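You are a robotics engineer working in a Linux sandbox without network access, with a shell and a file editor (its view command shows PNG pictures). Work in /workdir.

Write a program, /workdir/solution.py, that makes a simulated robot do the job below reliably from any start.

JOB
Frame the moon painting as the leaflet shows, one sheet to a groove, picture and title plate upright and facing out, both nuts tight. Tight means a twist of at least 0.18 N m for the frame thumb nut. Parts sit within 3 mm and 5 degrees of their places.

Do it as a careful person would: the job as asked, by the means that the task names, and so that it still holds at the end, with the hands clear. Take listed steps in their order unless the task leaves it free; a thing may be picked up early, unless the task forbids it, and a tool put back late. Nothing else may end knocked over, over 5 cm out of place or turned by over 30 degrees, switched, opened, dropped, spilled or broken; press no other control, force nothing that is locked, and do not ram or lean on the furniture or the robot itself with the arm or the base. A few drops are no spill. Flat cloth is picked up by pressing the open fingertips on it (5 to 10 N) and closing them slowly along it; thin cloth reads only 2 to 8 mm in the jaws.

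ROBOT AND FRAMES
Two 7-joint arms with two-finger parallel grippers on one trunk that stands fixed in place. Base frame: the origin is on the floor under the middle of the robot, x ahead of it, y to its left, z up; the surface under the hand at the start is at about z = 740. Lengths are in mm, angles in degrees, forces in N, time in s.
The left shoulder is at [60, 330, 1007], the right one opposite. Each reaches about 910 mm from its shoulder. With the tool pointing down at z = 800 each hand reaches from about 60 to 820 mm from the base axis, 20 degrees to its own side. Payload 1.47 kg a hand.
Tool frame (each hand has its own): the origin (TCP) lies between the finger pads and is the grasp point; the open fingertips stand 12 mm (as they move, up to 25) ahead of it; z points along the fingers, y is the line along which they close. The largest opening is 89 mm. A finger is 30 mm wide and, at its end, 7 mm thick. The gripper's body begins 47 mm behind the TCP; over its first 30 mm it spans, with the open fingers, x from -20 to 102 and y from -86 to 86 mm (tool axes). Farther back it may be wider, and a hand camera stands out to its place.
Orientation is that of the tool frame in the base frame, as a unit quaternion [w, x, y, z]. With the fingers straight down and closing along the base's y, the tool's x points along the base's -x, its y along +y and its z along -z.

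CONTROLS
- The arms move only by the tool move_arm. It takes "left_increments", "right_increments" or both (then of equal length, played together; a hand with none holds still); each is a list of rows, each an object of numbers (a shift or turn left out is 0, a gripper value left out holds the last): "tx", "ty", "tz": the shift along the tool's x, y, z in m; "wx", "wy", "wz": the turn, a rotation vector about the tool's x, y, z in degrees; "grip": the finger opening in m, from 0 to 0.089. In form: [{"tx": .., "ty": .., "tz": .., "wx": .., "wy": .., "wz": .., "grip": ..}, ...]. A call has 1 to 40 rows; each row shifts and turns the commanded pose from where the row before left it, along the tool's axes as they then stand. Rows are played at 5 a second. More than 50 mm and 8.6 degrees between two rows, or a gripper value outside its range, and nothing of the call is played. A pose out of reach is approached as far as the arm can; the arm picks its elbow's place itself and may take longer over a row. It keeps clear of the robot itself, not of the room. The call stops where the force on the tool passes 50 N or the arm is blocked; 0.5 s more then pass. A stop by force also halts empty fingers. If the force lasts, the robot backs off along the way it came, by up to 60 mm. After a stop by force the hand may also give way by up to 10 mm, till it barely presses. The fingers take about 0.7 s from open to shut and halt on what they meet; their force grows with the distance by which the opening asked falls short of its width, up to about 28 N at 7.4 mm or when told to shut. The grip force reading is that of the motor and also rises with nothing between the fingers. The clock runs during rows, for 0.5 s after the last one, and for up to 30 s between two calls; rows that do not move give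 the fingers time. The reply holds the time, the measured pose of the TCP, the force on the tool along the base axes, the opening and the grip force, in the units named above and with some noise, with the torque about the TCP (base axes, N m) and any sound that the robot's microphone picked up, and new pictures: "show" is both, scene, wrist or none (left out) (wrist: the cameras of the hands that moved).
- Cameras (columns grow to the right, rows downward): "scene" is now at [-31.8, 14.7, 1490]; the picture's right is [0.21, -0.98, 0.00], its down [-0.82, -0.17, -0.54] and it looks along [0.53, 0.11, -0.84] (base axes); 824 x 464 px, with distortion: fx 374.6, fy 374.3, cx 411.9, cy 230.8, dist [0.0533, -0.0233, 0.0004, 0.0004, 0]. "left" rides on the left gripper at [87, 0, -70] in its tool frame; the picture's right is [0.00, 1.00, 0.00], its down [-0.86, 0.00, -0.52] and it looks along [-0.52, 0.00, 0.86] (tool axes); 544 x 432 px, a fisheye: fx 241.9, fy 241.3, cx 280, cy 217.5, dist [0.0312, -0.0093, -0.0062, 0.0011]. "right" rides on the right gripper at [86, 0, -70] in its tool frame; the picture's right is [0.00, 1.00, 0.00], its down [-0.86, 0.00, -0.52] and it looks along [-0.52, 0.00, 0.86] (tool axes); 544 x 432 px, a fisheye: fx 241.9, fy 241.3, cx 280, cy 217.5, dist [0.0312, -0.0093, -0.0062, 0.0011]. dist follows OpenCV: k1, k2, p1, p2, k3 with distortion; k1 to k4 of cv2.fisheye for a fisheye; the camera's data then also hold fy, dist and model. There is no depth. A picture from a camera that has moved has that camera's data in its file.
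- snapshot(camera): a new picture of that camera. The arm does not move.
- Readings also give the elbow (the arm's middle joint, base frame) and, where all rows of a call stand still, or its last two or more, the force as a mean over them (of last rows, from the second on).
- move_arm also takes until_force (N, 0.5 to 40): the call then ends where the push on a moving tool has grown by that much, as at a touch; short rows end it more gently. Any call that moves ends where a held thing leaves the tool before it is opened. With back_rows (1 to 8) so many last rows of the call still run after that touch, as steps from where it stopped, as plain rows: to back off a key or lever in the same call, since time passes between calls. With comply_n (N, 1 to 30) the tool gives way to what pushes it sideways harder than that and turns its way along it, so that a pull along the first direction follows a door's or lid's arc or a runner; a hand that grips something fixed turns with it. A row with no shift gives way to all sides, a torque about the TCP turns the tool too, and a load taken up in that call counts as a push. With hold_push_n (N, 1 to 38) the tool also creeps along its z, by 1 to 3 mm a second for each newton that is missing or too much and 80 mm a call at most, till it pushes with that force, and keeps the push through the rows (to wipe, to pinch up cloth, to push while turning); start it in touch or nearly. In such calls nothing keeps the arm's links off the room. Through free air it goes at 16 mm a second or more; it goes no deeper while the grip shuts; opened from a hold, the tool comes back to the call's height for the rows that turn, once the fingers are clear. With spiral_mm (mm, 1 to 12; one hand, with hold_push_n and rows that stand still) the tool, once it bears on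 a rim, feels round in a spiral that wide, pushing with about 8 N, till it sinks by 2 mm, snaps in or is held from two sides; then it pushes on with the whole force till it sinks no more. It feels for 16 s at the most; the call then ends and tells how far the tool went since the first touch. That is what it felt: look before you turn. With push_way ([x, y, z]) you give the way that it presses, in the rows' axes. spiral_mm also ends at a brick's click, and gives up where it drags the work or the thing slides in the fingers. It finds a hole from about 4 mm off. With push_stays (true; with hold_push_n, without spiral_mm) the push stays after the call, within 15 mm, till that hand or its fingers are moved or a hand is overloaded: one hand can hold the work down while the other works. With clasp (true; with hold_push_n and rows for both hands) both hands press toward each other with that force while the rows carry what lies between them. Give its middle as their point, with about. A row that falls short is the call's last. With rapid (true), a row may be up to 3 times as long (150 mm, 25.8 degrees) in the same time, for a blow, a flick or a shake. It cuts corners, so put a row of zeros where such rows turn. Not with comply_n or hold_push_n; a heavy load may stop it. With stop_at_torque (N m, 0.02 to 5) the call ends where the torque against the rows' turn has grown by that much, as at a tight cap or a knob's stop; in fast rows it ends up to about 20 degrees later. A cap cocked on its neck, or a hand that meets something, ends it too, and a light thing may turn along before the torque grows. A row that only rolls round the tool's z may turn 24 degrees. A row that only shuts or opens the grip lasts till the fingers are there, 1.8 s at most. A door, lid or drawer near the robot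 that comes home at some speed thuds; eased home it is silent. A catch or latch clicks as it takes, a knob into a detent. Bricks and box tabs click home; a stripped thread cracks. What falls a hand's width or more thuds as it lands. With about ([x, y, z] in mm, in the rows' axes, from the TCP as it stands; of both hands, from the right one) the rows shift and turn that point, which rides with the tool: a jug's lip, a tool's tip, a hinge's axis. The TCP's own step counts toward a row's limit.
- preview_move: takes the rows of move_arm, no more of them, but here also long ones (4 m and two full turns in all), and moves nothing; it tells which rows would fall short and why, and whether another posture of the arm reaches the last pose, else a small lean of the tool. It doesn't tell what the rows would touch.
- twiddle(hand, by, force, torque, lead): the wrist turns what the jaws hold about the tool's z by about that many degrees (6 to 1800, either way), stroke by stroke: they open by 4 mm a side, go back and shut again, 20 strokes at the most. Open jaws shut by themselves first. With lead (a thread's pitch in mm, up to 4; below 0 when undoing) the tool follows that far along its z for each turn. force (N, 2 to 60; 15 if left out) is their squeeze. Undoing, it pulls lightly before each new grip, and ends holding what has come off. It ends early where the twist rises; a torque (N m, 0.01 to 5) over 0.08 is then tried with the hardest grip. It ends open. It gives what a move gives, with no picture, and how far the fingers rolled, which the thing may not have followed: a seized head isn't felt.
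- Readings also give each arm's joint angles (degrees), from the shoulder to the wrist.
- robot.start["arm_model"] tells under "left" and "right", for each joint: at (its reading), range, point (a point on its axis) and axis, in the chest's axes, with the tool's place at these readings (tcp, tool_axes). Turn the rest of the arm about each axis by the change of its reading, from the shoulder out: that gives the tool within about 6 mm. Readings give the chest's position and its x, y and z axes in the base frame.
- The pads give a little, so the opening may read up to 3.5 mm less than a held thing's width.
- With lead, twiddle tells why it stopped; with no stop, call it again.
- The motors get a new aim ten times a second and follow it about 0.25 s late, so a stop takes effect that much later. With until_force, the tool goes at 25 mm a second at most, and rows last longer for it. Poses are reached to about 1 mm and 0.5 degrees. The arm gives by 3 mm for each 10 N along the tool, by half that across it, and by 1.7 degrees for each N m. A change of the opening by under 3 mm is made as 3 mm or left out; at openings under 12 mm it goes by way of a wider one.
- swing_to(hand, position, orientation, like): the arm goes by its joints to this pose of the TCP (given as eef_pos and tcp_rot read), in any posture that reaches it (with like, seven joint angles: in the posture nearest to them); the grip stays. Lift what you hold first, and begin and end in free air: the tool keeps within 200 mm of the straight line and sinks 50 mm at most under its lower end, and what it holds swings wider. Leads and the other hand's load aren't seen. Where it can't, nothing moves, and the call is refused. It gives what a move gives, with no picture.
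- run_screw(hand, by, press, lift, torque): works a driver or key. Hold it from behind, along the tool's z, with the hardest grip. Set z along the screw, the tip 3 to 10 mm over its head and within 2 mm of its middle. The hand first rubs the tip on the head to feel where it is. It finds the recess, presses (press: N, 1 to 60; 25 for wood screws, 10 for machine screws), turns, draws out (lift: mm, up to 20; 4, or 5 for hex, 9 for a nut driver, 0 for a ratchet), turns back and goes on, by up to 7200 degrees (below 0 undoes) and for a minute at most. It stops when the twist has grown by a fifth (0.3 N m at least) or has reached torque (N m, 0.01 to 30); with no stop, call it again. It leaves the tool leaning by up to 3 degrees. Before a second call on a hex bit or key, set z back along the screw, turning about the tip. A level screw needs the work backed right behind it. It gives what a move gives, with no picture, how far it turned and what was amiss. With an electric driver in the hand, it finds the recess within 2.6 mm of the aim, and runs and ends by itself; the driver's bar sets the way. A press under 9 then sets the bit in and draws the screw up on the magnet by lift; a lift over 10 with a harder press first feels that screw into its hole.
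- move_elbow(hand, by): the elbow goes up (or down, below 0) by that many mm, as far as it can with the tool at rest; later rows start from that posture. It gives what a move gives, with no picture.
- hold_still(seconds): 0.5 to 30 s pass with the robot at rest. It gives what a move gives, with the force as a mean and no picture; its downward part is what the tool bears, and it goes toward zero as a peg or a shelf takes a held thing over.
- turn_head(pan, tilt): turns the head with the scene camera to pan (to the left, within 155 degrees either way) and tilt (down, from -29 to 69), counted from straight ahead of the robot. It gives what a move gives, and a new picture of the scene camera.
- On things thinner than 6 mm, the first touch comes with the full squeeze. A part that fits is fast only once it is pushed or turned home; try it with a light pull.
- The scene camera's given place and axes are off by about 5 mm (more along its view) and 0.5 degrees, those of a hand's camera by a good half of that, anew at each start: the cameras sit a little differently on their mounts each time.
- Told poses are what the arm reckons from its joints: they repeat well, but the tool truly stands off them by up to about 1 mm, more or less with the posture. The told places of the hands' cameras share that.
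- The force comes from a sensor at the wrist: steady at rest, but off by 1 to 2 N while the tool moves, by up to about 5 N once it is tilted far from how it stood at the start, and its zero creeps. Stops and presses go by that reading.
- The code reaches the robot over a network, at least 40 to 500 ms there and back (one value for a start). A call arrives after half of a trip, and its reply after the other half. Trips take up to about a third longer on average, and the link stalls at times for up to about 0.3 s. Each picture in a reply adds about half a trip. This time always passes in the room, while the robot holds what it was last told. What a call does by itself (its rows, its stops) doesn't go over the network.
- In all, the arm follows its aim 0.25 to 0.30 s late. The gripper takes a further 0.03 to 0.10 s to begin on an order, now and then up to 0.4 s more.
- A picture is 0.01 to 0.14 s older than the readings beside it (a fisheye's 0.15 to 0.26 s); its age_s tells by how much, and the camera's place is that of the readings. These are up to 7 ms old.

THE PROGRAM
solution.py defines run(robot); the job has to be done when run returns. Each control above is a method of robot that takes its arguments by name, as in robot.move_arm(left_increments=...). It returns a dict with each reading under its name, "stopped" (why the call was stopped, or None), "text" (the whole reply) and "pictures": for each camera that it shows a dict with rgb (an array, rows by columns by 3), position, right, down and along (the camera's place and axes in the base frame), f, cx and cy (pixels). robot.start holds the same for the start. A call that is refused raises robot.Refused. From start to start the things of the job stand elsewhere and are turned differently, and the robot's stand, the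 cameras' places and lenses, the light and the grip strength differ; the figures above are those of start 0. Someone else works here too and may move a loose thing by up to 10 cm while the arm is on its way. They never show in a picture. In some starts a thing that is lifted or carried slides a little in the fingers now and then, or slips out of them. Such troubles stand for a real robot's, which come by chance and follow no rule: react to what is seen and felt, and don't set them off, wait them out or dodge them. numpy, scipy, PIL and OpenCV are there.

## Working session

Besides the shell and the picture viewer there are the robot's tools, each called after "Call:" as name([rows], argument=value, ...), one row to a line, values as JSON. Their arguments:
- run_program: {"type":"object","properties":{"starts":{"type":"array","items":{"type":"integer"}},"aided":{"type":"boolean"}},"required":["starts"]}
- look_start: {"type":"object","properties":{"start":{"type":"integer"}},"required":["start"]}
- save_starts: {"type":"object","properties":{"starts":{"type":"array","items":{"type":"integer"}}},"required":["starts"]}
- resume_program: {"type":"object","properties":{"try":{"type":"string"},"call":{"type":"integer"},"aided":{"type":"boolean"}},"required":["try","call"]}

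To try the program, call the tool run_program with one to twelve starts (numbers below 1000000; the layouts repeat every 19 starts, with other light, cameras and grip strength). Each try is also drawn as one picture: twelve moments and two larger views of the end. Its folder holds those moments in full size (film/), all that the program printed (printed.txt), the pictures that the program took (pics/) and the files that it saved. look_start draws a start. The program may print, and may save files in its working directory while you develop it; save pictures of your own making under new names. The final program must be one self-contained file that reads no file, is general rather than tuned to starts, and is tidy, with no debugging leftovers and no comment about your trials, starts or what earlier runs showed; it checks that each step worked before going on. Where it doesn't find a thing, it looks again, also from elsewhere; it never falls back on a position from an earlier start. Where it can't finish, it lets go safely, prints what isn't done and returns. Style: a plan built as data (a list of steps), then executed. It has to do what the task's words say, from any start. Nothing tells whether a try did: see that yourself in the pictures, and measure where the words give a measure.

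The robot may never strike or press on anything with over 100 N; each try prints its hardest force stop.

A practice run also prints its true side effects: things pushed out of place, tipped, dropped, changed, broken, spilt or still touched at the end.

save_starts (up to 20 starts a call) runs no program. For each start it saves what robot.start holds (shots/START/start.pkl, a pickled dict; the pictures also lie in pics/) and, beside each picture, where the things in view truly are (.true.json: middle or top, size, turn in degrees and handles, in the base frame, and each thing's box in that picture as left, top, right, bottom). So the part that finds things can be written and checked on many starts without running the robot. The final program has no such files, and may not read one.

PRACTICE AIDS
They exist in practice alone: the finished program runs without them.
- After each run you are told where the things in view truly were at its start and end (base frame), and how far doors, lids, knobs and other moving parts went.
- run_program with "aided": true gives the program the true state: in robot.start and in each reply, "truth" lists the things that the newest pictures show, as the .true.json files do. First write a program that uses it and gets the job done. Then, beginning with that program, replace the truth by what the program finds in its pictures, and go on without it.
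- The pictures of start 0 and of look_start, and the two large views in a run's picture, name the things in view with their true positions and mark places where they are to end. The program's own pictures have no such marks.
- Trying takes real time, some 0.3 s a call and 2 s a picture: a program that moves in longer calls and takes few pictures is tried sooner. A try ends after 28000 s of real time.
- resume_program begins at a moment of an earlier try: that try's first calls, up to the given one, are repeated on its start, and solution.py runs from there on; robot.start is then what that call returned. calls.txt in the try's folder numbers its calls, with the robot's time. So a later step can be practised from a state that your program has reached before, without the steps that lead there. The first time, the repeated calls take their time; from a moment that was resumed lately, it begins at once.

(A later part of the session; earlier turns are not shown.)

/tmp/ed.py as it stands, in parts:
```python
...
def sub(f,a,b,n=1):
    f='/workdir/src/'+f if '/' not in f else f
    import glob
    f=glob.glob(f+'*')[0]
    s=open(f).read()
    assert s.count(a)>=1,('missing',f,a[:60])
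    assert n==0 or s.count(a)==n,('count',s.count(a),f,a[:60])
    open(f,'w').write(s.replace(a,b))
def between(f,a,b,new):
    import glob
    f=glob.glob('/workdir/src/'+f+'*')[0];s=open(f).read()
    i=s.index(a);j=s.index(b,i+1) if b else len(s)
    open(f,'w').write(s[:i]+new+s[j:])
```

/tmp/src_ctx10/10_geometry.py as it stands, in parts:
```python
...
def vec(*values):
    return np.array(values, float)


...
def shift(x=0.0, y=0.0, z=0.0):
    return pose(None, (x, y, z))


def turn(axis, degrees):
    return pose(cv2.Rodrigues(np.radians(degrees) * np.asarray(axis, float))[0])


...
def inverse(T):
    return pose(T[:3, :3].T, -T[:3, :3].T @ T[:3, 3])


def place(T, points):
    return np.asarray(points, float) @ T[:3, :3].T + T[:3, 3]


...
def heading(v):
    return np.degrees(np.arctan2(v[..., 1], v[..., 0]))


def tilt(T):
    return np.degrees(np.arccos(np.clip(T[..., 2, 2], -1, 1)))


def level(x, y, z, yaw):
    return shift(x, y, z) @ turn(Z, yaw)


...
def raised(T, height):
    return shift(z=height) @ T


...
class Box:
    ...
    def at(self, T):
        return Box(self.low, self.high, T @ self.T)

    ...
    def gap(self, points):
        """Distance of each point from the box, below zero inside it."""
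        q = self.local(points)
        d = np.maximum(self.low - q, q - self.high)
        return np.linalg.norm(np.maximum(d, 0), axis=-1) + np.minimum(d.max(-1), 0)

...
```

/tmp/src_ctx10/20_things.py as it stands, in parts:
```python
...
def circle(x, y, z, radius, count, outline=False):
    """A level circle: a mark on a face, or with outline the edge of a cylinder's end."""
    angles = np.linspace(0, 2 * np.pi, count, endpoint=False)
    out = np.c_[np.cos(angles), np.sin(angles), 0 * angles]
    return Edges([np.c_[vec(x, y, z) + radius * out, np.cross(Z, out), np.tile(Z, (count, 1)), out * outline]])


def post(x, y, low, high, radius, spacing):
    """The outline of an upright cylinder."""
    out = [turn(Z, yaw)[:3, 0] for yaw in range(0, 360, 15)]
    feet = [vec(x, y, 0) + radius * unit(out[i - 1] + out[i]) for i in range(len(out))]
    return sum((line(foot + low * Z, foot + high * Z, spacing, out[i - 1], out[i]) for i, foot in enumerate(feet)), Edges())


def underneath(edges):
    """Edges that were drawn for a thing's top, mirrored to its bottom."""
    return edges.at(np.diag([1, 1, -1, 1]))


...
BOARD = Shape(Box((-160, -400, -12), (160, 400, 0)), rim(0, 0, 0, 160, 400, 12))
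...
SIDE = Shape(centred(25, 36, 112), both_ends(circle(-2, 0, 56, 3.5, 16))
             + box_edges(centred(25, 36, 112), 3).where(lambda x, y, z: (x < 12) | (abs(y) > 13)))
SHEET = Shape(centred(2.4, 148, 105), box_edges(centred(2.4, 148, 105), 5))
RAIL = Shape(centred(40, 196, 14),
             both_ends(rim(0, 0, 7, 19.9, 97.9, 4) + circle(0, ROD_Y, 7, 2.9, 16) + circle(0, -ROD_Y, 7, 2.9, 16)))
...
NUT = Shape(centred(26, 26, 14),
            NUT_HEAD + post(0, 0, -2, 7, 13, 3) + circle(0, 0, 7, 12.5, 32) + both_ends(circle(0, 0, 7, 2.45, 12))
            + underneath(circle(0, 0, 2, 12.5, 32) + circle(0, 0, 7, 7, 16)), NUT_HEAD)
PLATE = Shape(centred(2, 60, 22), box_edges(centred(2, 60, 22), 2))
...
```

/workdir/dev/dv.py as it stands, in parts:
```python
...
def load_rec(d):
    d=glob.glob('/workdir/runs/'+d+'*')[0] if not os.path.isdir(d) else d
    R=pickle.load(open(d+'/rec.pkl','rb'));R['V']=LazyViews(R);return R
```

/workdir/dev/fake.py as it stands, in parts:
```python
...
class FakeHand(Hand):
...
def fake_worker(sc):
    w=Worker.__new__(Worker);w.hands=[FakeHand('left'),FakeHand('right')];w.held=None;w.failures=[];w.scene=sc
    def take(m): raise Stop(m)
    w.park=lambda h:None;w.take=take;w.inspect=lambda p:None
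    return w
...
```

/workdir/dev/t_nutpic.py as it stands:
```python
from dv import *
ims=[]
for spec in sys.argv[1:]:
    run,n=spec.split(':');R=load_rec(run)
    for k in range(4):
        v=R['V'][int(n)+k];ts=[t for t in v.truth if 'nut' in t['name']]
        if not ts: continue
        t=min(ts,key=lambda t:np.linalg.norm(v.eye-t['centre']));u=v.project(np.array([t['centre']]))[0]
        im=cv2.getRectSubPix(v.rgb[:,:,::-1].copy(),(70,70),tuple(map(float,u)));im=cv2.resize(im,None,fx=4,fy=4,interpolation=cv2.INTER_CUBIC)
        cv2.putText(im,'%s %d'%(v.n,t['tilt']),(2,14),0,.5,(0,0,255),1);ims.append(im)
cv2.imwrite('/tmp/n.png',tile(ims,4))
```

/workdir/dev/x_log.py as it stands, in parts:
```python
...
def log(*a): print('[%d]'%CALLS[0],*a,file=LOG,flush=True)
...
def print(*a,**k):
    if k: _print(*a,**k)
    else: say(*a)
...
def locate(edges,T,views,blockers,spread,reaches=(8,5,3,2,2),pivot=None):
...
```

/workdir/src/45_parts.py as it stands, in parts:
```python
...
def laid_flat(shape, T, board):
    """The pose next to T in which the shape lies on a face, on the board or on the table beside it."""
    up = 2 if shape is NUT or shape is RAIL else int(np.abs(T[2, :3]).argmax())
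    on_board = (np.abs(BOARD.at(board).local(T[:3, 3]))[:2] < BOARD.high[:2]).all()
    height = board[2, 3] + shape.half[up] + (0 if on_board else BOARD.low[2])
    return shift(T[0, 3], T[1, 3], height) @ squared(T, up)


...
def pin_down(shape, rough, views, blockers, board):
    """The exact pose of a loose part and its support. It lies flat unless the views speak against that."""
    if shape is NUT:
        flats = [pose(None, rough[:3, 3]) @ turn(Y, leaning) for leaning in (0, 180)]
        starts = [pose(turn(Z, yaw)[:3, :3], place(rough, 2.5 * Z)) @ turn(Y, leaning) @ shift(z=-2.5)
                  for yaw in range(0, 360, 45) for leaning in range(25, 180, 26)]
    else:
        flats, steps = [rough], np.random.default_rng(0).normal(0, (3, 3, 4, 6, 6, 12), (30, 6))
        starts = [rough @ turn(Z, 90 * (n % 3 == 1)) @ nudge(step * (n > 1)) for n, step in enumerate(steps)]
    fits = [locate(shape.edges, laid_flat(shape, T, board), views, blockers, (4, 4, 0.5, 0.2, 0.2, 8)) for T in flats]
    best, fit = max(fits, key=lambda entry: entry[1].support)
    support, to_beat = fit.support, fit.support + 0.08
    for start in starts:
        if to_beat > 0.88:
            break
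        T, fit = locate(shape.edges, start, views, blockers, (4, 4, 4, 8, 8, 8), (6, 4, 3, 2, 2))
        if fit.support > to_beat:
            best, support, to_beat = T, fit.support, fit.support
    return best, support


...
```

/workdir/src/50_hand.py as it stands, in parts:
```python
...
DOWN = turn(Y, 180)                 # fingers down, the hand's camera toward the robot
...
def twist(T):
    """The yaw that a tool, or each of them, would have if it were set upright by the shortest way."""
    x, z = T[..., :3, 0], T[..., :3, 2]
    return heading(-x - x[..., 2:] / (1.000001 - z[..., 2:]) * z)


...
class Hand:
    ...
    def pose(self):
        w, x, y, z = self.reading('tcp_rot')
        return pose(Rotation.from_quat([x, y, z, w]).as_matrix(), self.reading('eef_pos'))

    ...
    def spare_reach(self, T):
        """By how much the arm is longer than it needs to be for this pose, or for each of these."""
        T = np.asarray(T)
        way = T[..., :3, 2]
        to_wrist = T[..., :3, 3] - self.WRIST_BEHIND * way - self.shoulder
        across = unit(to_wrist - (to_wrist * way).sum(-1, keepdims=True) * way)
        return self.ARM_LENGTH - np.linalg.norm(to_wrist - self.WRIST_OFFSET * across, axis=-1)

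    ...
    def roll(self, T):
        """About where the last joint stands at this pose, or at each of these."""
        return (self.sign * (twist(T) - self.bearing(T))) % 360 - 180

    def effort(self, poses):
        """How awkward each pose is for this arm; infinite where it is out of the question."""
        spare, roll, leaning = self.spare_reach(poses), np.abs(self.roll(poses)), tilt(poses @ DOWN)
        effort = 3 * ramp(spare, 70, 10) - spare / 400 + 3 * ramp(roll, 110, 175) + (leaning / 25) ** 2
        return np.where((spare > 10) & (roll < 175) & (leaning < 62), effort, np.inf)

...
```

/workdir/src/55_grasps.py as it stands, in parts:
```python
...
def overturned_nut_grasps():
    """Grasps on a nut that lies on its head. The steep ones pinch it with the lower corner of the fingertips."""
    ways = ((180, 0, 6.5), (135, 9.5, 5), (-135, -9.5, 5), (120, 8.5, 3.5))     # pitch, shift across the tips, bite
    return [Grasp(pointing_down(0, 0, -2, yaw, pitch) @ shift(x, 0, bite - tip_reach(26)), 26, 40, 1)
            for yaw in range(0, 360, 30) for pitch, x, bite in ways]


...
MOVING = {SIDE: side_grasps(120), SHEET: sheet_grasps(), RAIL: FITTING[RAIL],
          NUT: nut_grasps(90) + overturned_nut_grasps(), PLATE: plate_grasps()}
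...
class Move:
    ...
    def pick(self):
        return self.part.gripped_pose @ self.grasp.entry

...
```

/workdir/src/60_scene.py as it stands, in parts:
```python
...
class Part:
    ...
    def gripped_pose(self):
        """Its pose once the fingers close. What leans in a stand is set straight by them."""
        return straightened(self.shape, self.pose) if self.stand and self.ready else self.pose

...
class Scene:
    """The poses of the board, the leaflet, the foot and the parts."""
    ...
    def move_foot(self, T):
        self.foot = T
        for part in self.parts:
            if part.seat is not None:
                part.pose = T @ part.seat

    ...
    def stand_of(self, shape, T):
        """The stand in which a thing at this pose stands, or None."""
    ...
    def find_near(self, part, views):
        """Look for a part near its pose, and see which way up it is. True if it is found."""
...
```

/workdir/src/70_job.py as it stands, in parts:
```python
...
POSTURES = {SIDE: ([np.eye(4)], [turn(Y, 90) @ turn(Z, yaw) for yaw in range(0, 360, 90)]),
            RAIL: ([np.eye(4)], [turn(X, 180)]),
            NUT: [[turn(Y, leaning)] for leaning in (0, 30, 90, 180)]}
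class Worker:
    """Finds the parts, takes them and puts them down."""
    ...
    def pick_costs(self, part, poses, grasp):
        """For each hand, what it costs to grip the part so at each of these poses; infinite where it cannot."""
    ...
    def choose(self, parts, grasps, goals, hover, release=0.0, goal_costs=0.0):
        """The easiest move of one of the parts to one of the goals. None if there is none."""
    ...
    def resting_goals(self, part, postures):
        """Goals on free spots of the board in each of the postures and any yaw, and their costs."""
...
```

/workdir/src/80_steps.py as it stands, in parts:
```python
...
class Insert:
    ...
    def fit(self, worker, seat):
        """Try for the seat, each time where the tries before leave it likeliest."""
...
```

```bash
cd /workdir; grep -h "sight NUT" runs/040_start7*/log.txt | awk '{print}' | grep -v "tilt 0.[0-9]/0" | cut -c1-150; grep "TAKE" runs/040_start71/log.txt | cut -c1-200 | sed -n 1,14p;  grep "TAKE" runs/040_start70/log.txt | cut -c1-200 | tail -8
```

```text
[73] sight NUT v [23] sup 0.57 n 37 d [-0.5  0.1 -0.2] 0.3 err [ 0.3  0.7 -0.6] tilt 87.6/90
[76] sight NUT v [24] sup 0.74 n 74 d [ 0.9 -0.3  0.2] 0.4 err [ 1.2  0.4 -0.2] tilt 87.8/90
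[390] sight NUT v [124] sup 0.74 n 74 d [ 0.   0.7 -0. ] 0.4 err [ 0.2  1.4 -0.4] tilt 89.6/90
[393] sight NUT v [125] sup 0.70 n 74 d [-0.2 -0.4  0.1] 0.2 err [ 0.   1.  -0.3] tilt 89.8/90
[445] sight NUT v [138] sup 0.40 n 30 d [-0.2 -0.2 -0. ] 0.2 err [ 1.  -0.4 -1.4] tilt 73.5/90
[489] sight NUT v [155] sup 0.77 n 30 d [-0.   0.4 -0.1] 0.2 err [-1.6  3.2 -1.9] tilt 80.8/90
[492] sight NUT v [156] sup 0.46 n 28 d [ 0.6 -0.2  0.1] 0.2 err [-1.1  3.  -1.7] tilt 80.9/90
[535] sight NUT v [173] sup 0.50 n 74 d [-0.7  0.9  0.7] 0.3 err [-2.1  3.6  0.4] tilt 81.1/90
[538] sight NUT v [174] sup 0.59 n 74 d [ 0.   0.1 -0.3] 0.3 err [-2.4  4.2 -0.5] tilt 81.1/90
[563] sight NUT v [180] sup 0.84 n 90 d [-0.  -0.4  0.2] 0.5 err [-0.3  0.1 -0.9] tilt 0.5/180
[566] sight NUT v [181] sup 0.64 n 90 d [ 0.1 -0.2  0.2] 0.3 err [-0.2 -0.2 -0.9] tilt 0.8/180
[591] sight NUT v [187] sup 0.73 n 30 d [ 0.1  0.3 -0. ] 0.6 err [-1.6  3.9 -1.5] tilt 82.5/90
[594] sight NUT v [188] sup 0.75 n 28 d [ 0.4  0.  -0. ] 0.1 err [-1.2  3.9 -1.5] tilt 82.6/90
[620] sight NUT v [194] sup 0.87 n 90 d [0.4 0.3 0.2] 0.3 err [ 0.8  0.9 -1. ] tilt 0.3/180
[623] sight NUT v [195] sup 0.60 n 90 d [ 0.4 -0.2  0.3] 0.2 err [ 1.2  0.7 -0.9] tilt 0.5/180
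[646] sight NUT v [201] sup 0.53 n 30 d [-0.1  0.2 -0.1] 0.2 err [-1.6  3.5 -0.7] tilt 81.3/90
[649] sight NUT v [202] sup 0.59 n 28 d [ 0.4  0.  -0.1] 0.2 err [-1.2  3.5 -0.7] tilt 81.5/90
[697] sight NUT v [218] sup 0.90 n 90 d [ 0.3 -0.   0.2] 0.4 err [ 0.3  0.7 -0.9] tilt 0.4/180
[700] sight NUT v [219] sup 0.64 n 90 d [-0.2 -0.1  0.2] 0.4 err [ 0.1  0.7 -0.9] tilt 0.8/180
[723] sight NUT v [225] sup 0.58 n 74 d [ 0.2 -0.3  0.4] 0.1 err [ 1.2 -0.8 -1.2] tilt 78.2/90
[726] sight NUT v [226] sup 0.75 n 68 d [-0.1  0.4 -0.2] 0.0 err [ 1.4 -0.8 -1.8] tilt 78.2/90
[778] sight NUT v [243] sup 0.93 n 74 d [-0.3  0.4 -0.6] 0.2 err [-0.  -0.1 -0.8] tilt 86.2/90
[781] sight NUT v [244] sup 0.84 n 74 d [ 0.2  0.1 -0.2] 0.1 err [-0.2  0.4 -0.4] tilt 86.2/90
[74] sight NUT v [23] sup 0.43 n 30 d [-0.2  0.  -0. ] 0.1 err [1.  1.2 0.6] tilt 85.6/90
[119] sight NUT v [40] sup 0.80 n 74 d [-0.4  0.5 -0.5] 0.5 err [ 0.7  1.4 -0.1] tilt 86.3/90
[122] sight NUT v [41] sup 0.72 n 74 d [0.4 0.1 0.2] 0.2 err [0.6 1.1 0.5] tilt 86.0/90
[177] sight NUT v [54] sup 0.80 n 74 d [-0.4  0.2 -0.2] 0.3 err [ 0.   2.1 -0.5] tilt 88.0/90
[180] sight NUT v [55] sup 0.58 n 74 d [-0.1 -0.1  0.2] 0.1 err [-0.   1.8 -0.1] tilt 88.1/90
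[327] sight NUT v [96] sup 0.74 n 90 d [-0.4 -0.3  0.5] 0.6 err [-0.5  0.6 -0.1] tilt 0.6/180
[330] sight NUT v [97] sup 0.56 n 90 d [-0.1  0.1  0.6] 0.4 err [-0.8  0.5 -0. ] tilt 1.0/180
[357] sight NUT v [103] sup 0.78 n 90 d [0.  0.9 0.6] 0.7 err [0.9 1.8 0.1] tilt 0.7/180
[360] sight NUT v [104] sup 0.72 n 90 d [-0.   0.4  0.8] 1.3 err [1.1 2.5 0.2] tilt 1.9/180
[385] sight NUT v [110] sup 0.77 n 90 d [0.5 0.4 0.7] 0.7 err [0.3 1.5 0.4] tilt 0.7/180
[388] sight NUT v [111] sup 0.74 n 90 d [0.  0.2 0.5] 1.3 err [0.5 2.  0.2] tilt 2.1/180
[413] sight NUT v [117] sup 0.66 n 74 d [-0.1  0.3  0.1] 0.3 err [ 0.2  0.2 -3.1] tilt 7.7/180
[416] sight NUT v [118] sup 0.59 n 74 d [ 0.1 -0.   0.1] 0.8 err [ 0.2  0.2 -3.1] tilt 6.9/180
[443] sight NUT v [124] sup 0.81 n 90 d [0.4 0.6 0.7] 0.7 err [0.6 0.8 0.3] tilt 0.7/180
[446] sight NUT v [125] sup 0.67 n 90 d [-0.   0.2  0.5] 1.1 err [0.8 1.5 0.1] tilt 1.8/180
[471] sight NUT v [131] sup 0.62 n 74 d [0.4 0.5 0.2] 0.3 err [ 0.7  0.5 -3.1] tilt 8.9/180
[474] sight NUT v [132] sup 0.57 n 74 d [0. 0. 0.] 0.6 err [ 0.8  0.6 -3.3] tilt 8.4/180
[501] sight NUT v [138] sup 0.76 n 90 d [ 0.6 -0.8  0.5] 0.4 err [ 0.7 -0.5  0. ] tilt 0.4/180
[504] sight NUT v [139] sup 0.58 n 90 d [-0.3  0.2  0.4] 0.7 err [ 0.4 -0.6 -0.1] tilt 1.0/180
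[530] sight NUT v [145] sup 0.66 n 74 d [ 0. -0.  0.] 0.2 err [-0.1  0.6 -3.9] tilt 4.0/180
[533] sight NUT v [146] sup 0.75 n 74 d [-0.1 -0.4  0.2] 0.4 err [-0.1  0.2 -3.8] tilt 3.7/180
[558] sight NUT v [152] sup 0.78 n 90 d [0.6 0.2 0.4] 0.7 err [0.7 1.  0.3] tilt 0.7/180
[561] sight NUT v [153] sup 0.68 n 90 d [-0.1  0.1  0.6] 1.3 err [0.8 1.3 0.5] tilt 1.9/180
[588] sight NUT v [159] sup 0.80 n 90 d [0.4 0.2 0.5] 0.6 err [0.7 1.1 0.3] tilt 0.6/180
[591] sight NUT v [160] sup 0.63 n 90 d [0.2 0.2 0.4] 0.8 err [1.  1.6 0.2] tilt 1.4/180
[616] sight NUT v [166] sup 0.74 n 90 d [ 0.3 -0.6  0.3] 0.4 err [0.7 0.1 0.1] tilt 0.4/180
[619] sight NUT v [167] sup 0.59 n 90 d [0.  0.  0.3] 0.3 err [ 0.8 -0.1  0.1] tilt 0.6/180
[646] sight NUT v [173] sup 0.70 n 74 d [ 0.3 -0.1 -0. ] 0.3 err [ 0.3  0.8 -3.9] tilt 3.9/180
[649] sight NUT v [174] sup 0.73 n 74 d [-0.   0.1  0. ] 0.7 err [ 0.2  1.  -3.9] tilt 3.2/180
[676] sight NUT v [180] sup 0.78 n 90 d [ 0.3 -0.9  0.5] 0.6 err [ 0.4 -0.3  0.1] tilt 0.6/180
[679] sight NUT v [181] sup 0.57 n 90 d [-0.1 -0.   0.6] 0.4 err [ 0.3 -0.7  0.2] tilt 1.0/180
[42] TAKE nut left lean 45>45 slant 0 op 40  w 26 cost 2.0 at [-68.9  91.4   7. ] tilt 0 to [-90.  150.   12.9] t90 cpu 49
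[71] TAKE nut left lean 34>30 slant 0 op 46  w 26 cost 0.7 at [-92.2 143.4  14.5] tilt 94 to [-90.  150.    9.6] t30 cpu 60
[116] TAKE nut left lean 33>30 slant 0 op 46  w 26 cost 0.7 at [-92.3 143.1  14.2] tilt 93 to [-90.  150.    9.6] t30 cpu 103
[146] TAKE nut left lean 45>30 slant 0 op 40  w 26 cost 2.0 at [-91.4 146.7   7.4] tilt 0 to [-90. 130.  13.] t75 cpu 105
[174] TAKE nut left lean 32>30 slant 0 op 46  w 26 cost 0.7 at [-90.9 128.1  13.5] tilt 92 to [-90.  150.    9.6] t30 cpu 117
[203] TAKE nut left lean 60>45 slant 0 op 40  w 26 cost 2.0 at [-91.5 146.8   7.3] tilt 0 to [-90.  150.   14.1] t105 cpu 119
[230] TAKE nut left lean 60>45 slant 0 op 40  w 26 cost 2.0 at [-71.8 158.4   7.3] tilt 0 to [-90.  150.   14.1] t105 cpu 120
[257] TAKE nut left lean 60>30 slant 0 op 40  w 26 cost 2.0 at [-72.5 162.    7.3] tilt 0 to [-90.  130.   12.9] t90 cpu 121
[324] TAKE nut left lean 0>0 slant 0 op 40  w 26 cost 1.0 at [-89.3 110.1   7.3] tilt 180 to [-90. 150.   7.] t180 cpu 148
[354] TAKE nut left lean 0>0 slant 0 op 40  w 26 cost 1.0 at [-88.6 148.1   7.4] tilt 180 to [-90. 150.   7.] t180 cpu 162
[382] TAKE nut left lean 0>0 slant 0 op 40  w 26 cost 1.0 at [-87.7 150.3   7.7] tilt 180 to [-90. 150.   7.] t180 cpu 179
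[410] TAKE nut left lean 8>0 slant 0 op 46  w 26 cost 0.7 at [-88.1 150.1   4.7] tilt 8 to [-90. 150.   7.] t0 cpu 187
[440] TAKE nut left lean 0>0 slant 0 op 40  w 26 cost 1.0 at [-89.2 148.4   7.5] tilt 180 to [-90. 150.   7.] t180 cpu 202
[468] TAKE nut left lean 9>0 slant 0 op 46  w 26 cost 0.7 at [-88.  149.3   4.6] tilt 9 to [-90. 150.   7.] t0 cpu 213
[532] TAKE nut left lean 21>30 slant 0 op 36  w 26 cost 1.7 at [-118.8  178.7   14. ] tilt 81 to [-110.   170.     9.6] t30 cpu 174
[559] TAKE nut left lean 60>30 slant 0 op 40  w 26 cost 1.0 at [-112.4  166.6    7.2] tilt 180 to [-110.   170.    12.9] t90 cpu 189
[588] TAKE nut right lean 37>15 slant 0 op 46  w 26 cost 0.7 at [-111.   173.7   12.8] tilt 82 to [-110.  -290.     9.6] t30 cpu 201
[617] TAKE nut left lean 60>30 slant 0 op 40  w 26 cost 1.0 at [-113.8 -287.3    7.1] tilt 180 to [-110.   170.    12.9] t90 cpu 212
[643] TAKE nut left lean 36>15 slant 0 op 46  w 26 cost 1.4 at [-107.8  173.6   13.6] tilt 81 to [-110.   170.     9.6] t30 cpu 223
[694] TAKE nut left lean 60>30 slant 0 op 40  w 26 cost 1.0 at [-91.3 172.3   7.2] tilt 180 to [-110.   170.    12.9] t90 cpu 251
[720] TAKE nut left lean 33>15 slant 0 op 46  w 26 cost 0.0 at [-108.2  168.7   12.7] tilt 78 to [-110.   170.     9.6] t30 cpu 264
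[774] TAKE nut left lean 19>15 slant 0 op 46  w 26 cost 0.0 at [-110.9  167.7   14.1] tilt 94 to [-90.  150.   12.9] t90 cpu 303
```

```bash
cd /workdir/dev; cat > t_nomove.py <<'EOF'
from fake import *
R=load_rec(sys.argv[1]);k=int(sys.argv[2])
r=[r for r in R['rec'] if r['who']=='nomove'][k]
sc=Scene(R['board']);sc.move_foot(r['foot']);sc.leaflet=R['leaflet']
SH={'side':SIDE,'rail':RAIL,'nut':NUT,'plate':PLATE}
for n,T,seat,me in r['parts']:
    p=Part(n,SH.get(n,SHEET),T);p.seat=seat;sc.parts.append(p);p.stand=sc.stand_of(p.shape,T) if seat is None else None
    if me: part=p
w=fake_worker(sc);print((inverse(sc.board)@part.pose)[:3,3],tilt(part.pose))
seen=[]
def cv(s,stops): seen.append((s,stops));return False
FakeHand.can_visit=cv
for postures in POSTURES[part.shape]:
    goals,costs=w.resting_goals(part,postures);seen.clear()
    m=w.choose([part],MOVING[part.shape],goals,30,10,costs)
    print(tilt(postures[0]),len(goals),np.isfinite(costs).sum(),len(seen))
    for h,st in seen[:40:3]:
        st=np.array(st);print('   ',h.name,'lean %.0f>%.0f sp%.0f roll %.0f>%.0f'%(tilt(st[1]@DOWN),tilt(st[-1]@DOWN),h.spare_reach(st).min(),h.roll(st[1]),h.roll(st[-1])),(inverse(sc.board)@st[-1])[:3,3].round(),st[1][:3,2],st[-1][:3,2])
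EOF
python3 t_nomove.py 040_start71 5
```

```text
[-89.33 110.07   7.29] 179.99816341480712
0.0 864 672 0
29.999999999999993 864 720 0
90.0 864 240 0
180.0 864 672 40
    left lean 0>0 sp450 roll 55>18 [-90. 150.  28.] [-0. -0. -1.] [-0.  0. -1.]
    left lean 0>0 sp450 roll 55>-102 [-90. 150.  28.] [-0. -0. -1.] [-0.  0. -1.]
    left lean 0>0 sp450 roll 55>-72 [-90. 150.  28.] [-0. -0. -1.] [-0. -0. -1.]
    left lean 0>0 sp450 roll 25>18 [-90. 150.  28.] [-0. -0. -1.] [-0.  0. -1.]
    left lean 0>0 sp450 roll 25>108 [-90. 150.  28.] [-0. -0. -1.] [-0.  0. -1.]
    left lean 0>0 sp450 roll -95>-42 [-90. 150.  28.] [-0. -0. -1.] [-0.  0. -1.]
    left lean 0>0 sp450 roll -95>108 [-90. 150.  28.] [-0. -0. -1.] [-0.  0. -1.]
    left lean 0>0 sp450 roll -95>18 [-90. 150.  28.] [-0. -0. -1.] [-0. -0. -1.]
    left lean 0>0 sp450 roll -5>-102 [-90. 150.  28.] [-0. -0. -1.] [-0.  0. -1.]
    left lean 0>0 sp450 roll -5>-72 [-90. 150.  28.] [-0. -0. -1.] [-0. -0. -1.]
    left lean 0>0 sp450 roll -65>18 [-90. 150.  28.] [-0. -0. -1.] [-0.  0. -1.]
    left lean 0>0 sp450 roll -65>-72 [-90. 150.  28.] [-0. -0. -1.] [-0.  0. -1.]
    left lean 0>0 sp450 roll -65>-102 [-90. 150.  28.] [-0. -0. -1.] [-0. -0. -1.]
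    left lean 0>0 sp450 roll -35>18 [-90. 150.  28.] [-0. -0. -1.] [-0.  0. -1.]
```

```bash
cd /workdir/dev; cat >> t_nomove.py <<'EOF'
print('---')
goals,costs=w.resting_goals(part,POSTURES[part.shape][2])
for g in overturned_nut_grasps():
    pc=w.pick_costs(part,part.gripped_pose[None],g)[:,0]
    T=part.pose@g.entry
    if tilt(T@DOWN)>10:
        print('lean %.0f'%tilt(T@DOWN),'tw %.0f'%twist(T),pc,[h.effort(T[None]) for h in w.hands],why(w,part,T,g.opening,[0,20,40,60]))
EOF
python3 t_nomove.py 040_start71 5 | sed -n '/---/,$p'
```

```text
---
lean 45 tw -1 [inf inf] [array([4.66]), array([5.21])] gap -28.0 box 3 vs [  6.   6. 137.] at [38. 84. 85.]
lean 45 tw -1 [4.86 3.9 ] [array([3.86]), array([2.9])] gap 2.4 box 5 vs [320. 800.  12.] at [ 0.  0. -6.]
lean 60 tw -1 [inf inf] [array([7.36]), array([inf])] gap -34.0 box 0 vs [  6.   6. 137.] at [38. 84. 85.]
lean 45 tw -31 [inf inf] [array([inf]), array([2.93])] gap -16.4 box 0 vs [  6.   6. 137.] at [38. 84. 85.]
lean 45 tw -31 [ inf 4.04] [array([inf]), array([3.04])] gap 2.4 box 5 vs [320. 800.  12.] at [ 0.  0. -6.]
lean 60 tw -31 [inf inf] [array([inf]), array([5.49])] gap -17.9 box 0 vs [  6.   6. 137.] at [38. 84. 85.]
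lean 45 tw -61 [inf inf] [array([4.21]), array([2.71])] gap -36.5 box 4 vs [  6.   6. 137.] at [ 38. -84.  85.]
lean 45 tw -61 [inf inf] [array([3.44]), array([inf])] gap -4.5 box 2 vs [320. 800.  12.] at [ 0.  0. -6.]
lean 60 tw -61 [inf inf] [array([6.92]), array([5.21])] gap -51.2 box 4 vs [ 25.  36. 112.] at [   8. -168.   56.]
lean 45 tw -91 [3.72 3.57] [array([2.72]), array([2.57])] gap 2.4 box 5 vs [320. 800.  12.] at [ 0.  0. -6.]
lean 45 tw -91 [inf inf] [array([2.24]), array([inf])] gap -16.6 box 0 vs [ 10. 156. 113.] at [-42. 290.  56.]
lean 60 tw -91 [inf inf] [array([5.43]), array([5.06])] gap -25.6 box 4 vs [ 25.  36. 112.] at [   8. -168.   56.]
lean 45 tw -121 [3.21 3.55] [array([2.21]), array([2.55])] gap 2.4 box 5 vs [320. 800.  12.] at [ 0.  0. -6.]
lean 45 tw -121 [inf inf] [array([2.28]), array([inf])] gap -36.7 box 3 vs [ 10. 156. 113.] at [-42. 290.  56.]
lean 60 tw -121 [6.71 6.93] [array([4.84]), array([5.05])] gap 2.3 box 5 vs [320. 800.  12.] at [ 0.  0. -6.]
lean 45 tw -151 [2.99 3.62] [array([1.99]), array([2.62])] gap 2.4 box 5 vs [320. 800.  12.] at [ 0.  0. -6.]
lean 45 tw -151 [inf inf] [array([2.46]), array([inf])] gap -9.8 box 4 vs [ 10. 156. 113.] at [ 57. 291.  56.]
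lean 60 tw -151 [7.54 8.07] [array([4.58]), array([5.11])] gap 2.3 box 5 vs [320. 800.  12.] at [ 0.  0. -6.]
lean 45 tw 179 [2.83 3.81] [array([1.83]), array([2.81])] gap 2.4 box 9 vs [320. 800.  12.] at [ 0.  0. -6.]
lean 45 tw 179 [inf inf] [array([2.57]), array([5.06])] gap -28.0 box 3 vs [  6.   6. 137.] at [38. 84. 85.]
lean 60 tw 179 [5.36 6.34] [array([4.36]), array([5.34])] gap 2.3 box 9 vs [320. 800.  12.] at [ 0.  0. -6.]
lean 45 tw 149 [2.88 4.04] [array([1.88]), array([3.04])] gap 2.4 box 9 vs [320. 800.  12.] at [ 0.  0. -6.]
lean 45 tw 149 [inf inf] [array([2.59]), array([2.93])] gap -26.1 box 2 vs [ 90. 220.  22.] at [30. -0. 11.]
lean 60 tw 149 [5.34 7.65] [array([4.34]), array([6.65])] gap 2.3 box 9 vs [320. 800.  12.] at [ 0.  0. -6.]
lean 45 tw 119 [2.86  inf] [array([1.86]), array([inf])] gap 2.4 box 9 vs [320. 800.  12.] at [ 0.  0. -6.]
lean 45 tw 119 [inf inf] [array([2.54]), array([3.48])] gap -36.5 box 4 vs [  6.   6. 137.] at [ 38. -84.  85.]
lean 60 tw 119 [5.41  inf] [array([4.41]), array([inf])] gap 2.3 box 9 vs [320. 800.  12.] at [ 0.  0. -6.]
lean 45 tw 89 [inf inf] [array([2.06]), array([inf])] gap -16.6 box 0 vs [ 10. 156. 113.] at [-42. 290.  56.]
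lean 45 tw 89 [inf inf] [array([2.41]), array([4.74])] gap -18.3 box 2 vs [ 40. 196.  14.] at [-91. -40.   7.]
lean 60 tw 89 [inf inf] [array([4.66]), array([inf])] gap -49.3 box 4 vs [ 10. 156. 113.] at [-42. 290.  56.]
lean 45 tw 59 [inf inf] [array([2.28]), array([inf])] gap -36.7 box 3 vs [ 10. 156. 113.] at [-42. 290.  56.]
lean 45 tw 59 [inf inf] [array([2.21]), array([5.44])] gap -4.5 box 2 vs [320. 800.  12.] at [ 0.  0. -6.]
lean 60 tw 59 [inf inf] [array([4.91]), array([inf])] gap -73.7 box 4 vs [ 10. 156. 113.] at [ 57. 291.  56.]
lean 45 tw 29 [inf inf] [array([3.19]), array([inf])] gap -9.8 box 4 vs [ 10. 156. 113.] at [ 57. 291.  56.]
lean 45 tw 29 [3.6  5.11] [array([2.6]), array([4.11])] gap 2.4 box 9 vs [320. 800.  12.] at [ 0.  0. -6.]
lean 60 tw 29 [inf inf] [array([5.91]), array([inf])] gap -65.7 box 4 vs [ 25.  36. 112.] at [112. 282.  56.]
```

```bash
cd /workdir/dev; cat >> t_nomove.py <<'EOF'
print('+++')
import collections
C=collections.Counter()
_hr=Worker.has_room
def hr(self,m,release):
    r=_hr(self,m,release);end=raised(m.goal@m.grasp.T,release)
    C[(r,round(tilt(m.pick@DOWN)),round(tilt(end@DOWN)),why(self,m.part,end,40,[0,30,60]))]+=1;return r
Worker.has_room=hr
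w.choose([part],MOVING[part.shape],goals,30,10,costs)
for k,v in C.most_common(20): print(v,k)
print([( (inverse(sc.board)@g)[:2,3].round().tolist(),round(heading(g[:3,2])),round(c,1)) for g,c in zip(goals[::12],costs[::12]) if c<np.inf])
EOF
python3 t_nomove.py 040_start71 5 | sed -n '/+++/,$p'
```

```text
+++
14 (np.False_, 45, 45, 'gap -47.7 box 3 vs [  6.   6. 137.] at [38. 84. 85.]')
13 (np.False_, 45, 45, 'gap -65.0 box 0 vs [ 10. 156. 113.] at [ -43. -290.   57.]')
10 (np.False_, 60, 30, 'gap -47.3 box 0 vs [ 10. 156. 113.] at [-42. 290.  56.]')
9 (np.False_, 60, 30, 'gap -21.7 box 2 vs [  6.   6. 137.] at [38. 84. 85.]')
8 (np.False_, 45, 45, 'gap -52.5 box 0 vs [ 10. 156. 113.] at [-42. 290.  56.]')
8 (np.False_, 45, 45, 'gap -14.4 box 0 vs [ 10. 156. 113.] at [-42. 290.  56.]')
8 (np.False_, 45, 45, 'gap -36.0 box 0 vs [ 10. 156. 113.] at [ -43. -290.   57.]')
8 (np.False_, 45, 52, 'gap -53.2 box 4 vs [  6.   6. 137.] at [ 38. -84.  85.]')
8 (np.False_, 60, 30, 'gap -50.3 box 0 vs [ 10. 156. 113.] at [ -43. -290.   57.]')
8 (np.False_, 45, 45, 'gap -65.1 box 0 vs [ 10. 156. 113.] at [ -43. -290.   57.]')
8 (np.False_, 45, 52, 'gap -58.5 box 3 vs [  6.   6. 137.] at [38. 84. 85.]')
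8 (np.False_, 45, 45, 'gap -44.9 box 0 vs [ 10. 156. 113.] at [ -43. -290.   57.]')
7 (np.False_, 45, 45, 'gap -54.6 box 0 vs [ 10. 156. 113.] at [ -43. -290.   57.]')
6 (np.False_, 45, 45, 'gap -30.0 box 2 vs [ 10. 156. 113.] at [ 57. 291.  56.]')
6 (np.False_, 45, 45, 'gap -12.5 box 0 vs [  6.   6. 137.] at [38. 84. 85.]')
6 (np.False_, 45, 45, 'gap -38.1 box 0 vs [ 10. 156. 113.] at [-42. 290.  56.]')
6 (np.False_, 45, 45, 'gap -38.4 box 0 vs [ 10. 156. 113.] at [-42. 290.  56.]')
6 (np.False_, 45, 45, 'gap -66.5 box 0 vs [ 10. 156. 113.] at [-42. 290.  56.]')
6 (np.False_, 45, 45, 'gap -66.6 box 0 vs [ 10. 156. 113.] at [-42. 290.  56.]')
6 (np.False_, 45, 45, 'gap -10.6 box 8 vs [ 10. 156. 113.] at [-42. 290.  56.]')
[([-90.0, 130.0], 120, np.float64(6.1)), ([-110.0, -290.0], 120, np.float64(5.0)), ([-110.0, 210.0], 120, np.float64(4.0)), ([-110.0, 290.0], 120, np.float64(4.3)), ([-90.0, 150.0], 150, np.float64(2.8)), ([-110.0, -290.0], 150, np.float64(4.6)), ([-110.0, 290.0], 150, np.float64(3.5)), ([-90.0, 130.0], 180, np.float64(2.9)), ([-110.0, 210.0], 180, np.float64(3.3)), ([-110.0, 310.0], 180, np.float64(3.3)), ([-110.0, -330.0], 180, np.float64(3.3)), ([-90.0, 150.0], -150, np.float64(2.9)), ([-110.0, -290.0], -150, np.float64(3.5)), ([-110.0, 290.0], -150, np.float64(3.4)), ([-90.0, 150.0], -120, np.float64(3.1)), ([-110.0, -310.0], -120, np.float64(4.5)), ([-110.0, 290.0], -120, np.float64(3.9)), ([-90.0, 130.0], -90, np.float64(3.6)), ([-110.0, 210.0], -90, np.float64(3.9)), ([-110.0, -350.0], -90, np.float64(5.5))]
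```

```bash
cd /workdir; cp -r src /tmp/src_ctx11; cat > /tmp/e1.py <<'EOF'
exec(open('/workdir/dev/ed.py').read())
sub('45','''    up = 2 if shape is NUT or shape is RAIL else''','''    up = 2 if shape is RAIL else''')
between('45','''    if shape is NUT:
        flats =''','''    else:
        flats, steps''','''    if shape is NUT:
        head = shift(*place(rough, 2.5 * Z))
        flats, starts = ([head @ turn(Z, yaw) @ turn(Y, leaning) @ shift(z=-2.5) for leaning in leanings
                          for yaw in range(0, 360, 40 if leaning % 180 else 360)]
                         for leanings in ((0, 180, 90), range(25, 180, 26)))
''')
sub('45','''        if fit.support > to_beat:
''','''        if fit.support > to_beat and BOARD.at(board).gap(shape.edges.at(T).points).min() > -2:
''')
EOF
cat dev/ed.py; python3 /tmp/e1.py; sed -n '/^def pin_down/,/^def ribbing/p' src/45*
```

```text
import re
def sub(f,a,b,n=1):
    f='/workdir/src/'+f if '/' not in f else f
    import glob
    f=glob.glob(f+'*')[0]
    s=open(f).read()
    assert s.count(a)>=1,('missing',f,a[:60])
    assert n==0 or s.count(a)==n,('count',s.count(a),f,a[:60])
    open(f,'w').write(s.replace(a,b))
def between(f,a,b,new):
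    import glob
    f=glob.glob('/workdir/src/'+f+'*')[0];s=open(f).read()
    i=s.index(a);j=s.index(b,i+1) if b else len(s)
    open(f,'w').write(s[:i]+new+s[j:])
def pin_down(shape, rough, views, blockers, board):
    """The exact pose of a loose part and its support. It lies flat unless the views speak against that."""
    if shape is NUT:
        head = shift(*place(rough, 2.5 * Z))
        flats, starts = ([head @ turn(Z, yaw) @ turn(Y, leaning) @ shift(z=-2.5) for leaning in leanings
                          for yaw in range(0, 360, 40 if leaning % 180 else 360)]
                         for leanings in ((0, 180, 90), range(25, 180, 26)))
    else:
        flats, steps = [rough], np.random.default_rng(0).normal(0, (3, 3, 4, 6, 6, 12), (30, 6))
        starts = [rough @ turn(Z, 90 * (n % 3 == 1)) @ nudge(step * (n > 1)) for n, step in enumerate(steps)]
    fits = [locate(shape.edges, laid_flat(shape, T, board), views, blockers, (4, 4, 0.5, 0.2, 0.2, 8)) for T in flats]
    best, fit = max(fits, key=lambda entry: entry[1].support)
    support, to_beat = fit.support, fit.support + 0.08
    for start in starts:
        if to_beat > 0.88:
            break
        T, fit = locate(shape.edges, start, views, blockers, (4, 4, 4, 8, 8, 8), (6, 4, 3, 2, 2))
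        if fit.support > to_beat and BOARD.at(board).gap(shape.edges.at(T).points).min() > -2:
            best, support, to_beat = T, fit.support, fit.support
    return best, support


def ribbing(views, T, face, blockers):
```

```bash
cd /workdir/dev; cat > t_near.py <<'EOF'
from dv import *
import re,time
rng=np.random.default_rng(0)
for run in sys.argv[1:]:
    d=glob.glob('/workdir/runs/'+run+'*')[0]
    lines=[l for l in open(d+'/log.txt') if 'NEAR nut' in l]
    if not lines: continue
    R=load_rec(d);V=R['V'];B=R['board']
    for l in lines:
        ns=eval(re.search(r'v (\[[^\]]*\])',l).group(1));views=[V[n] for n in ns]
        at=place(B,np.array(re.search(r'at \[([^\]]*)\]',l).group(1).split(),float))
        ts=[t for v in views for t in v.truth if 'nut' in t['name'] and np.linalg.norm(at-t['centre'])<20]
        if not ts: continue
        t=ts[0];sc=Scene(B);sc.move_foot(R['foot']);sc.leaflet=R['leaflet']
        p=Part('nut',NUT,shift(*(t['centre']+rng.normal(0,(5,5,1)))));sc.parts.append(p);t0=time.time()
        r=sc.find_near(p,views);e=p.pose[:3,3]-t['centre'];old=int(re.search(r'tilt (\d+)',l).group(1))
        bad=abs(tilt(p.pose)-t['tilt'])>6 or np.linalg.norm(e[:2])>2.2
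        if bad or t['tilt']>3: print(run,ns[0],r,'tilt %.0f (was %d) /%d'%(tilt(p.pose),old,t['tilt']),'head %.0f/%.0f'%(heading(p.pose[:3,2]),t['yaw']),e,'%.1fs'%(time.time()-t0),'BAD'*int(bad),flush=True)
EOF
(python3 t_near.py 040_start70 039_start70 $(cd ../runs; ls -d 038*) > /tmp/a.txt 2>&1 &) ; python3 t_near.py 040_start71 039_start71 $(cd ../runs; ls -d 037* 036*) > /tmp/b.txt 2>&1; sleep 20; cat /tmp/a.txt /tmp/b.txt
```

```text
040_start70 19 True tilt 90 (was 87) /90 head 150/-121 [ 0.81  0.42 -1.31] 3.1s 
040_start70 120 True tilt 90 (was 90) /90 head -88/2 [ 0.03  0.77 -1.02] 4.1s 
040_start70 134 True tilt 90 (was 74) /90 head 119/29 [ 0.39  0.21 -1.22] 4.0s 
040_start70 151 True tilt 90 (was 81) /90 head 119/29 [ 0.22 -0.13 -1.24] 4.1s 
040_start70 169 True tilt 90 (was 81) /90 head 119/29 [ 0.55  0.02 -1.2 ] 3.9s 
040_start70 176 True tilt 180 (was 180) /180 head 61/-161 [-0.26  0.45 -1.05] 7.7s 
040_start70 183 True tilt 90 (was 82) /90 head 121/-149 [ 0.35  0.24 -1.2 ] 4.0s 
040_start70 190 True tilt 180 (was 180) /180 head 121/-141 [ 0.36  0.64 -1.18] 3.7s 
040_start70 197 True tilt 90 (was 81) /90 head 120/-150 [ 0.41  0.33 -1.18] 3.9s 
040_start70 214 True tilt 180 (was 180) /180 head 32/-62 [ 0.02  0.76 -1.05] 7.8s 
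040_start70 221 True tilt 90 (was 78) /90 head 119/-151 [-0.21  0.17 -1.22] 4.0s 
040_start70 239 True tilt 90 (was 94) /90 head -46/-136 [-3.35  3.68 -1.25] 8.1s BAD
038_start68 84 True tilt 90 (was 94) /90 head -153/119 [-0.26 -0.62 -0.51] 4.1s 
038_start69 69 True tilt 180 (was 180) /180 head -124/-124 [ 0.14 -0.47 -0.4 ] 8.3s 
038_start69 87 True tilt 180 (was 180) /180 head -148/-124 [ 0.09 -0.42 -0.38] 11.7s 
038_start69 109 True tilt 180 (was 180) /180 head -128/-124 [-0.08 -0.43 -0.33] 8.0s 
038_start69 125 True tilt 180 (was 180) /180 head -140/-124 [ 0.01 -0.55 -0.28] 12.4s 
038_start69 141 True tilt 180 (was 180) /180 head -129/-124 [-0.06 -0.46 -0.33] 7.9s 
038_start69 157 True tilt 180 (was 180) /180 head -135/-124 [-0.13 -0.48 -0.26] 12.3s 
038_start69 173 True tilt 180 (was 180) /180 head -147/-124 [-0.01 -0.55 -0.29] 7.4s 
038_start69 189 True tilt 180 (was 180) /180 head -137/-124 [-0.2  -0.48 -0.26] 11.7s 
038_start69 205 True tilt 180 (was 180) /180 head -156/-124 [-0.06 -0.44 -0.22] 16.0s 
038_start69 221 True tilt 180 (was 180) /180 head -114/-124 [-0.04 -0.42 -0.26] 12.6s 
038_start69 237 True tilt 180 (was 180) /180 head -118/-124 [-0.   -0.53 -0.3 ] 7.6s 
038_start73 74 True tilt 29 (was 29) /26 head 175/16 [0.83 0.83 0.3 ] 2.0s 
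040_start71 19 True tilt 90 (was 94) /90 head -152/-59 [ 0.96  0.35 -0.72] 3.5s 
040_start71 36 True tilt 93 (was 93) /90 head -151/-59 [1.09 0.66 0.49] 4.5s 
040_start71 50 True tilt 90 (was 92) /90 head -87/1 [ 0.38  1.79 -0.69] 1.0s 
040_start71 92 True tilt 180 (was 180) /180 head -165/14 [-0.02  0.81 -0.6 ] 7.9s 
040_start71 99 True tilt 180 (was 180) /180 head -151/-76 [ 0.8   0.86 -0.52] 7.0s 
040_start71 106 True tilt 180 (was 180) /180 head -12/46 [-0.26  1.09 -0.24] 7.8s 
040_start71 113 True tilt 180 (was 8) /180 head -16/166 [ 0.07  0.56 -0.25] 7.8s 
040_start71 120 True tilt 180 (was 180) /180 head -124/-12 [ 0.16  0.2  -0.43] 7.4s 
040_start71 127 True tilt 180 (was 9) /180 head -139/108 [ 0.1   0.95 -0.1 ] 8.1s 
040_start71 134 True tilt 180 (was 180) /180 head -102/-74 [ 0.17  0.31 -0.5 ] 8.4s 
040_start71 141 True tilt 180 (was 4) /180 head -175/76 [-0.25  0.33 -0.38] 8.4s 
040_start71 148 True tilt 180 (was 180) /180 head -137/60 [ 0.12  0.9  -0.14] 8.2s 
040_start71 155 True tilt 180 (was 180) /180 head 11/-90 [ 0.29  0.91 -0.17] 7.9s 
040_start71 162 True tilt 180 (was 180) /180 head -93/30 [ 0.4   0.66 -0.22] 7.9s 
040_start71 169 True tilt 180 (was 4) /180 head -108/-179 [ 0.08  0.48 -0.33] 8.1s 
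040_start71 176 True tilt 180 (was 180) /180 head 143/-179 [ 0.09  0.53 -0.42] 8.5s 
036_start61 41 True tilt 20 (was 20) /21 head -165/-72 [-0.23 -1.96 -0.08] 11.5s 
036_start62 106 True tilt 107 (was 73) /71 head 0/-32 [-4.12  0.75 -0.06] 4.4s BAD
036_start63 75 True tilt 51 (was 51) /51 head -0/84 [ 1.82  0.77 -0.03] 4.1s 
036_start63 100 True tilt 44 (was 44) /42 head 0/83 [ 1.22  0.53 -0.38] 4.3s 
```

```bash
cd /workdir/dev; cat > t_rim2.py <<'EOF'
from dv import *
collar=post(0,0,-7,-2,7,2)+underneath(circle(0,0,7,7,16,outline=True))
for run,n,lean,yaw in (('040_start70',239,90,-46),('036_start62',106,71,0)):
    R=load_rec(run);V=R['V'];B=R['board'];views=[V[n+k] for k in range(4)]
    t=[t for v in views for t in v.truth if 'nut' in t['name'] and t['tilt']>60][0]
    for k,e in {'now':NUT.edges,'collar':NUT.edges+collar}.items():
      for y in (yaw,yaw+180):
        for l in {lean,180-lean}:
            T0=level(*(vec(*t['centre'])-(0,0,1)),y)@turn(Y,l)
            T,fit=locate(e,T0,views,[],(4,4,4,8,8,8),(6,4,3,2,2))
            F,f2=locate(e,T@shift(z=5)@turn(Y,180),views,[],(4,4,4,8,8,8),(6,4,3,2,2))
            print(run,k,y,l,'%.2f tilt %.0f'%(fit.support,tilt(T)),T[:3,3]-t['centre'],'flipped %.2f'%f2.support,F[:3,3]-t['centre'])
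EOF
python3 t_rim2.py; python3 t_nutpic.py 040_start70:239 036_start62:106
```

```text
040_start70 now -46 90 0.36 tilt 92 [-0.9   0.68 -0.16] flipped 0.33 [ 2.51 -2.81 -0.13]
040_start70 now 134 90 0.71 tilt 88 [-0.15 -0.06 -0.32] flipped 0.69 [-3.63  3.45 -0.15]
040_start70 collar -46 90 0.41 tilt 90 [-0.82  0.38 -0.04] flipped 0.29 [ 2.56 -2.78 -0.12]
040_start70 collar 134 90 0.72 tilt 89 [-0.32  0.26 -0.24] flipped 0.54 [-3.6   3.48 -0.11]
036_start62 now 0 109 0.38 tilt 106 [-0.91  0.59 -2.17] flipped 0.75 [ 0.87  0.87 -1.64]
036_start62 now 0 71 0.40 tilt 77 [-0.37  0.22 -0.61] flipped 0.39 [ 4.61 -0.06 -0.09]
036_start62 now 180 109 0.40 tilt 107 [-0.39  0.53  0.6 ] flipped 0.34 [-5.09  0.9  -0.7 ]
036_start62 now 180 71 0.82 tilt 73 [ 0.57  0.74 -1.49] flipped 0.61 [-3.78  0.71  0.31]
036_start62 collar 0 109 0.39 tilt 105 [-1.09  0.7  -1.7 ] flipped 0.75 [ 0.72  0.81 -1.49]
036_start62 collar 0 71 0.37 tilt 77 [-0.32  0.25 -0.79] flipped 0.36 [ 3.53 -0.03  1.24]
036_start62 collar 180 109 0.38 tilt 107 [0.38 0.66 0.  ] flipped 0.35 [-5.65  0.84 -0.74]
036_start62 collar 180 71 0.78 tilt 73 [ 0.61  0.75 -1.42] flipped 0.52 [-3.82  0.68  0.28]
```

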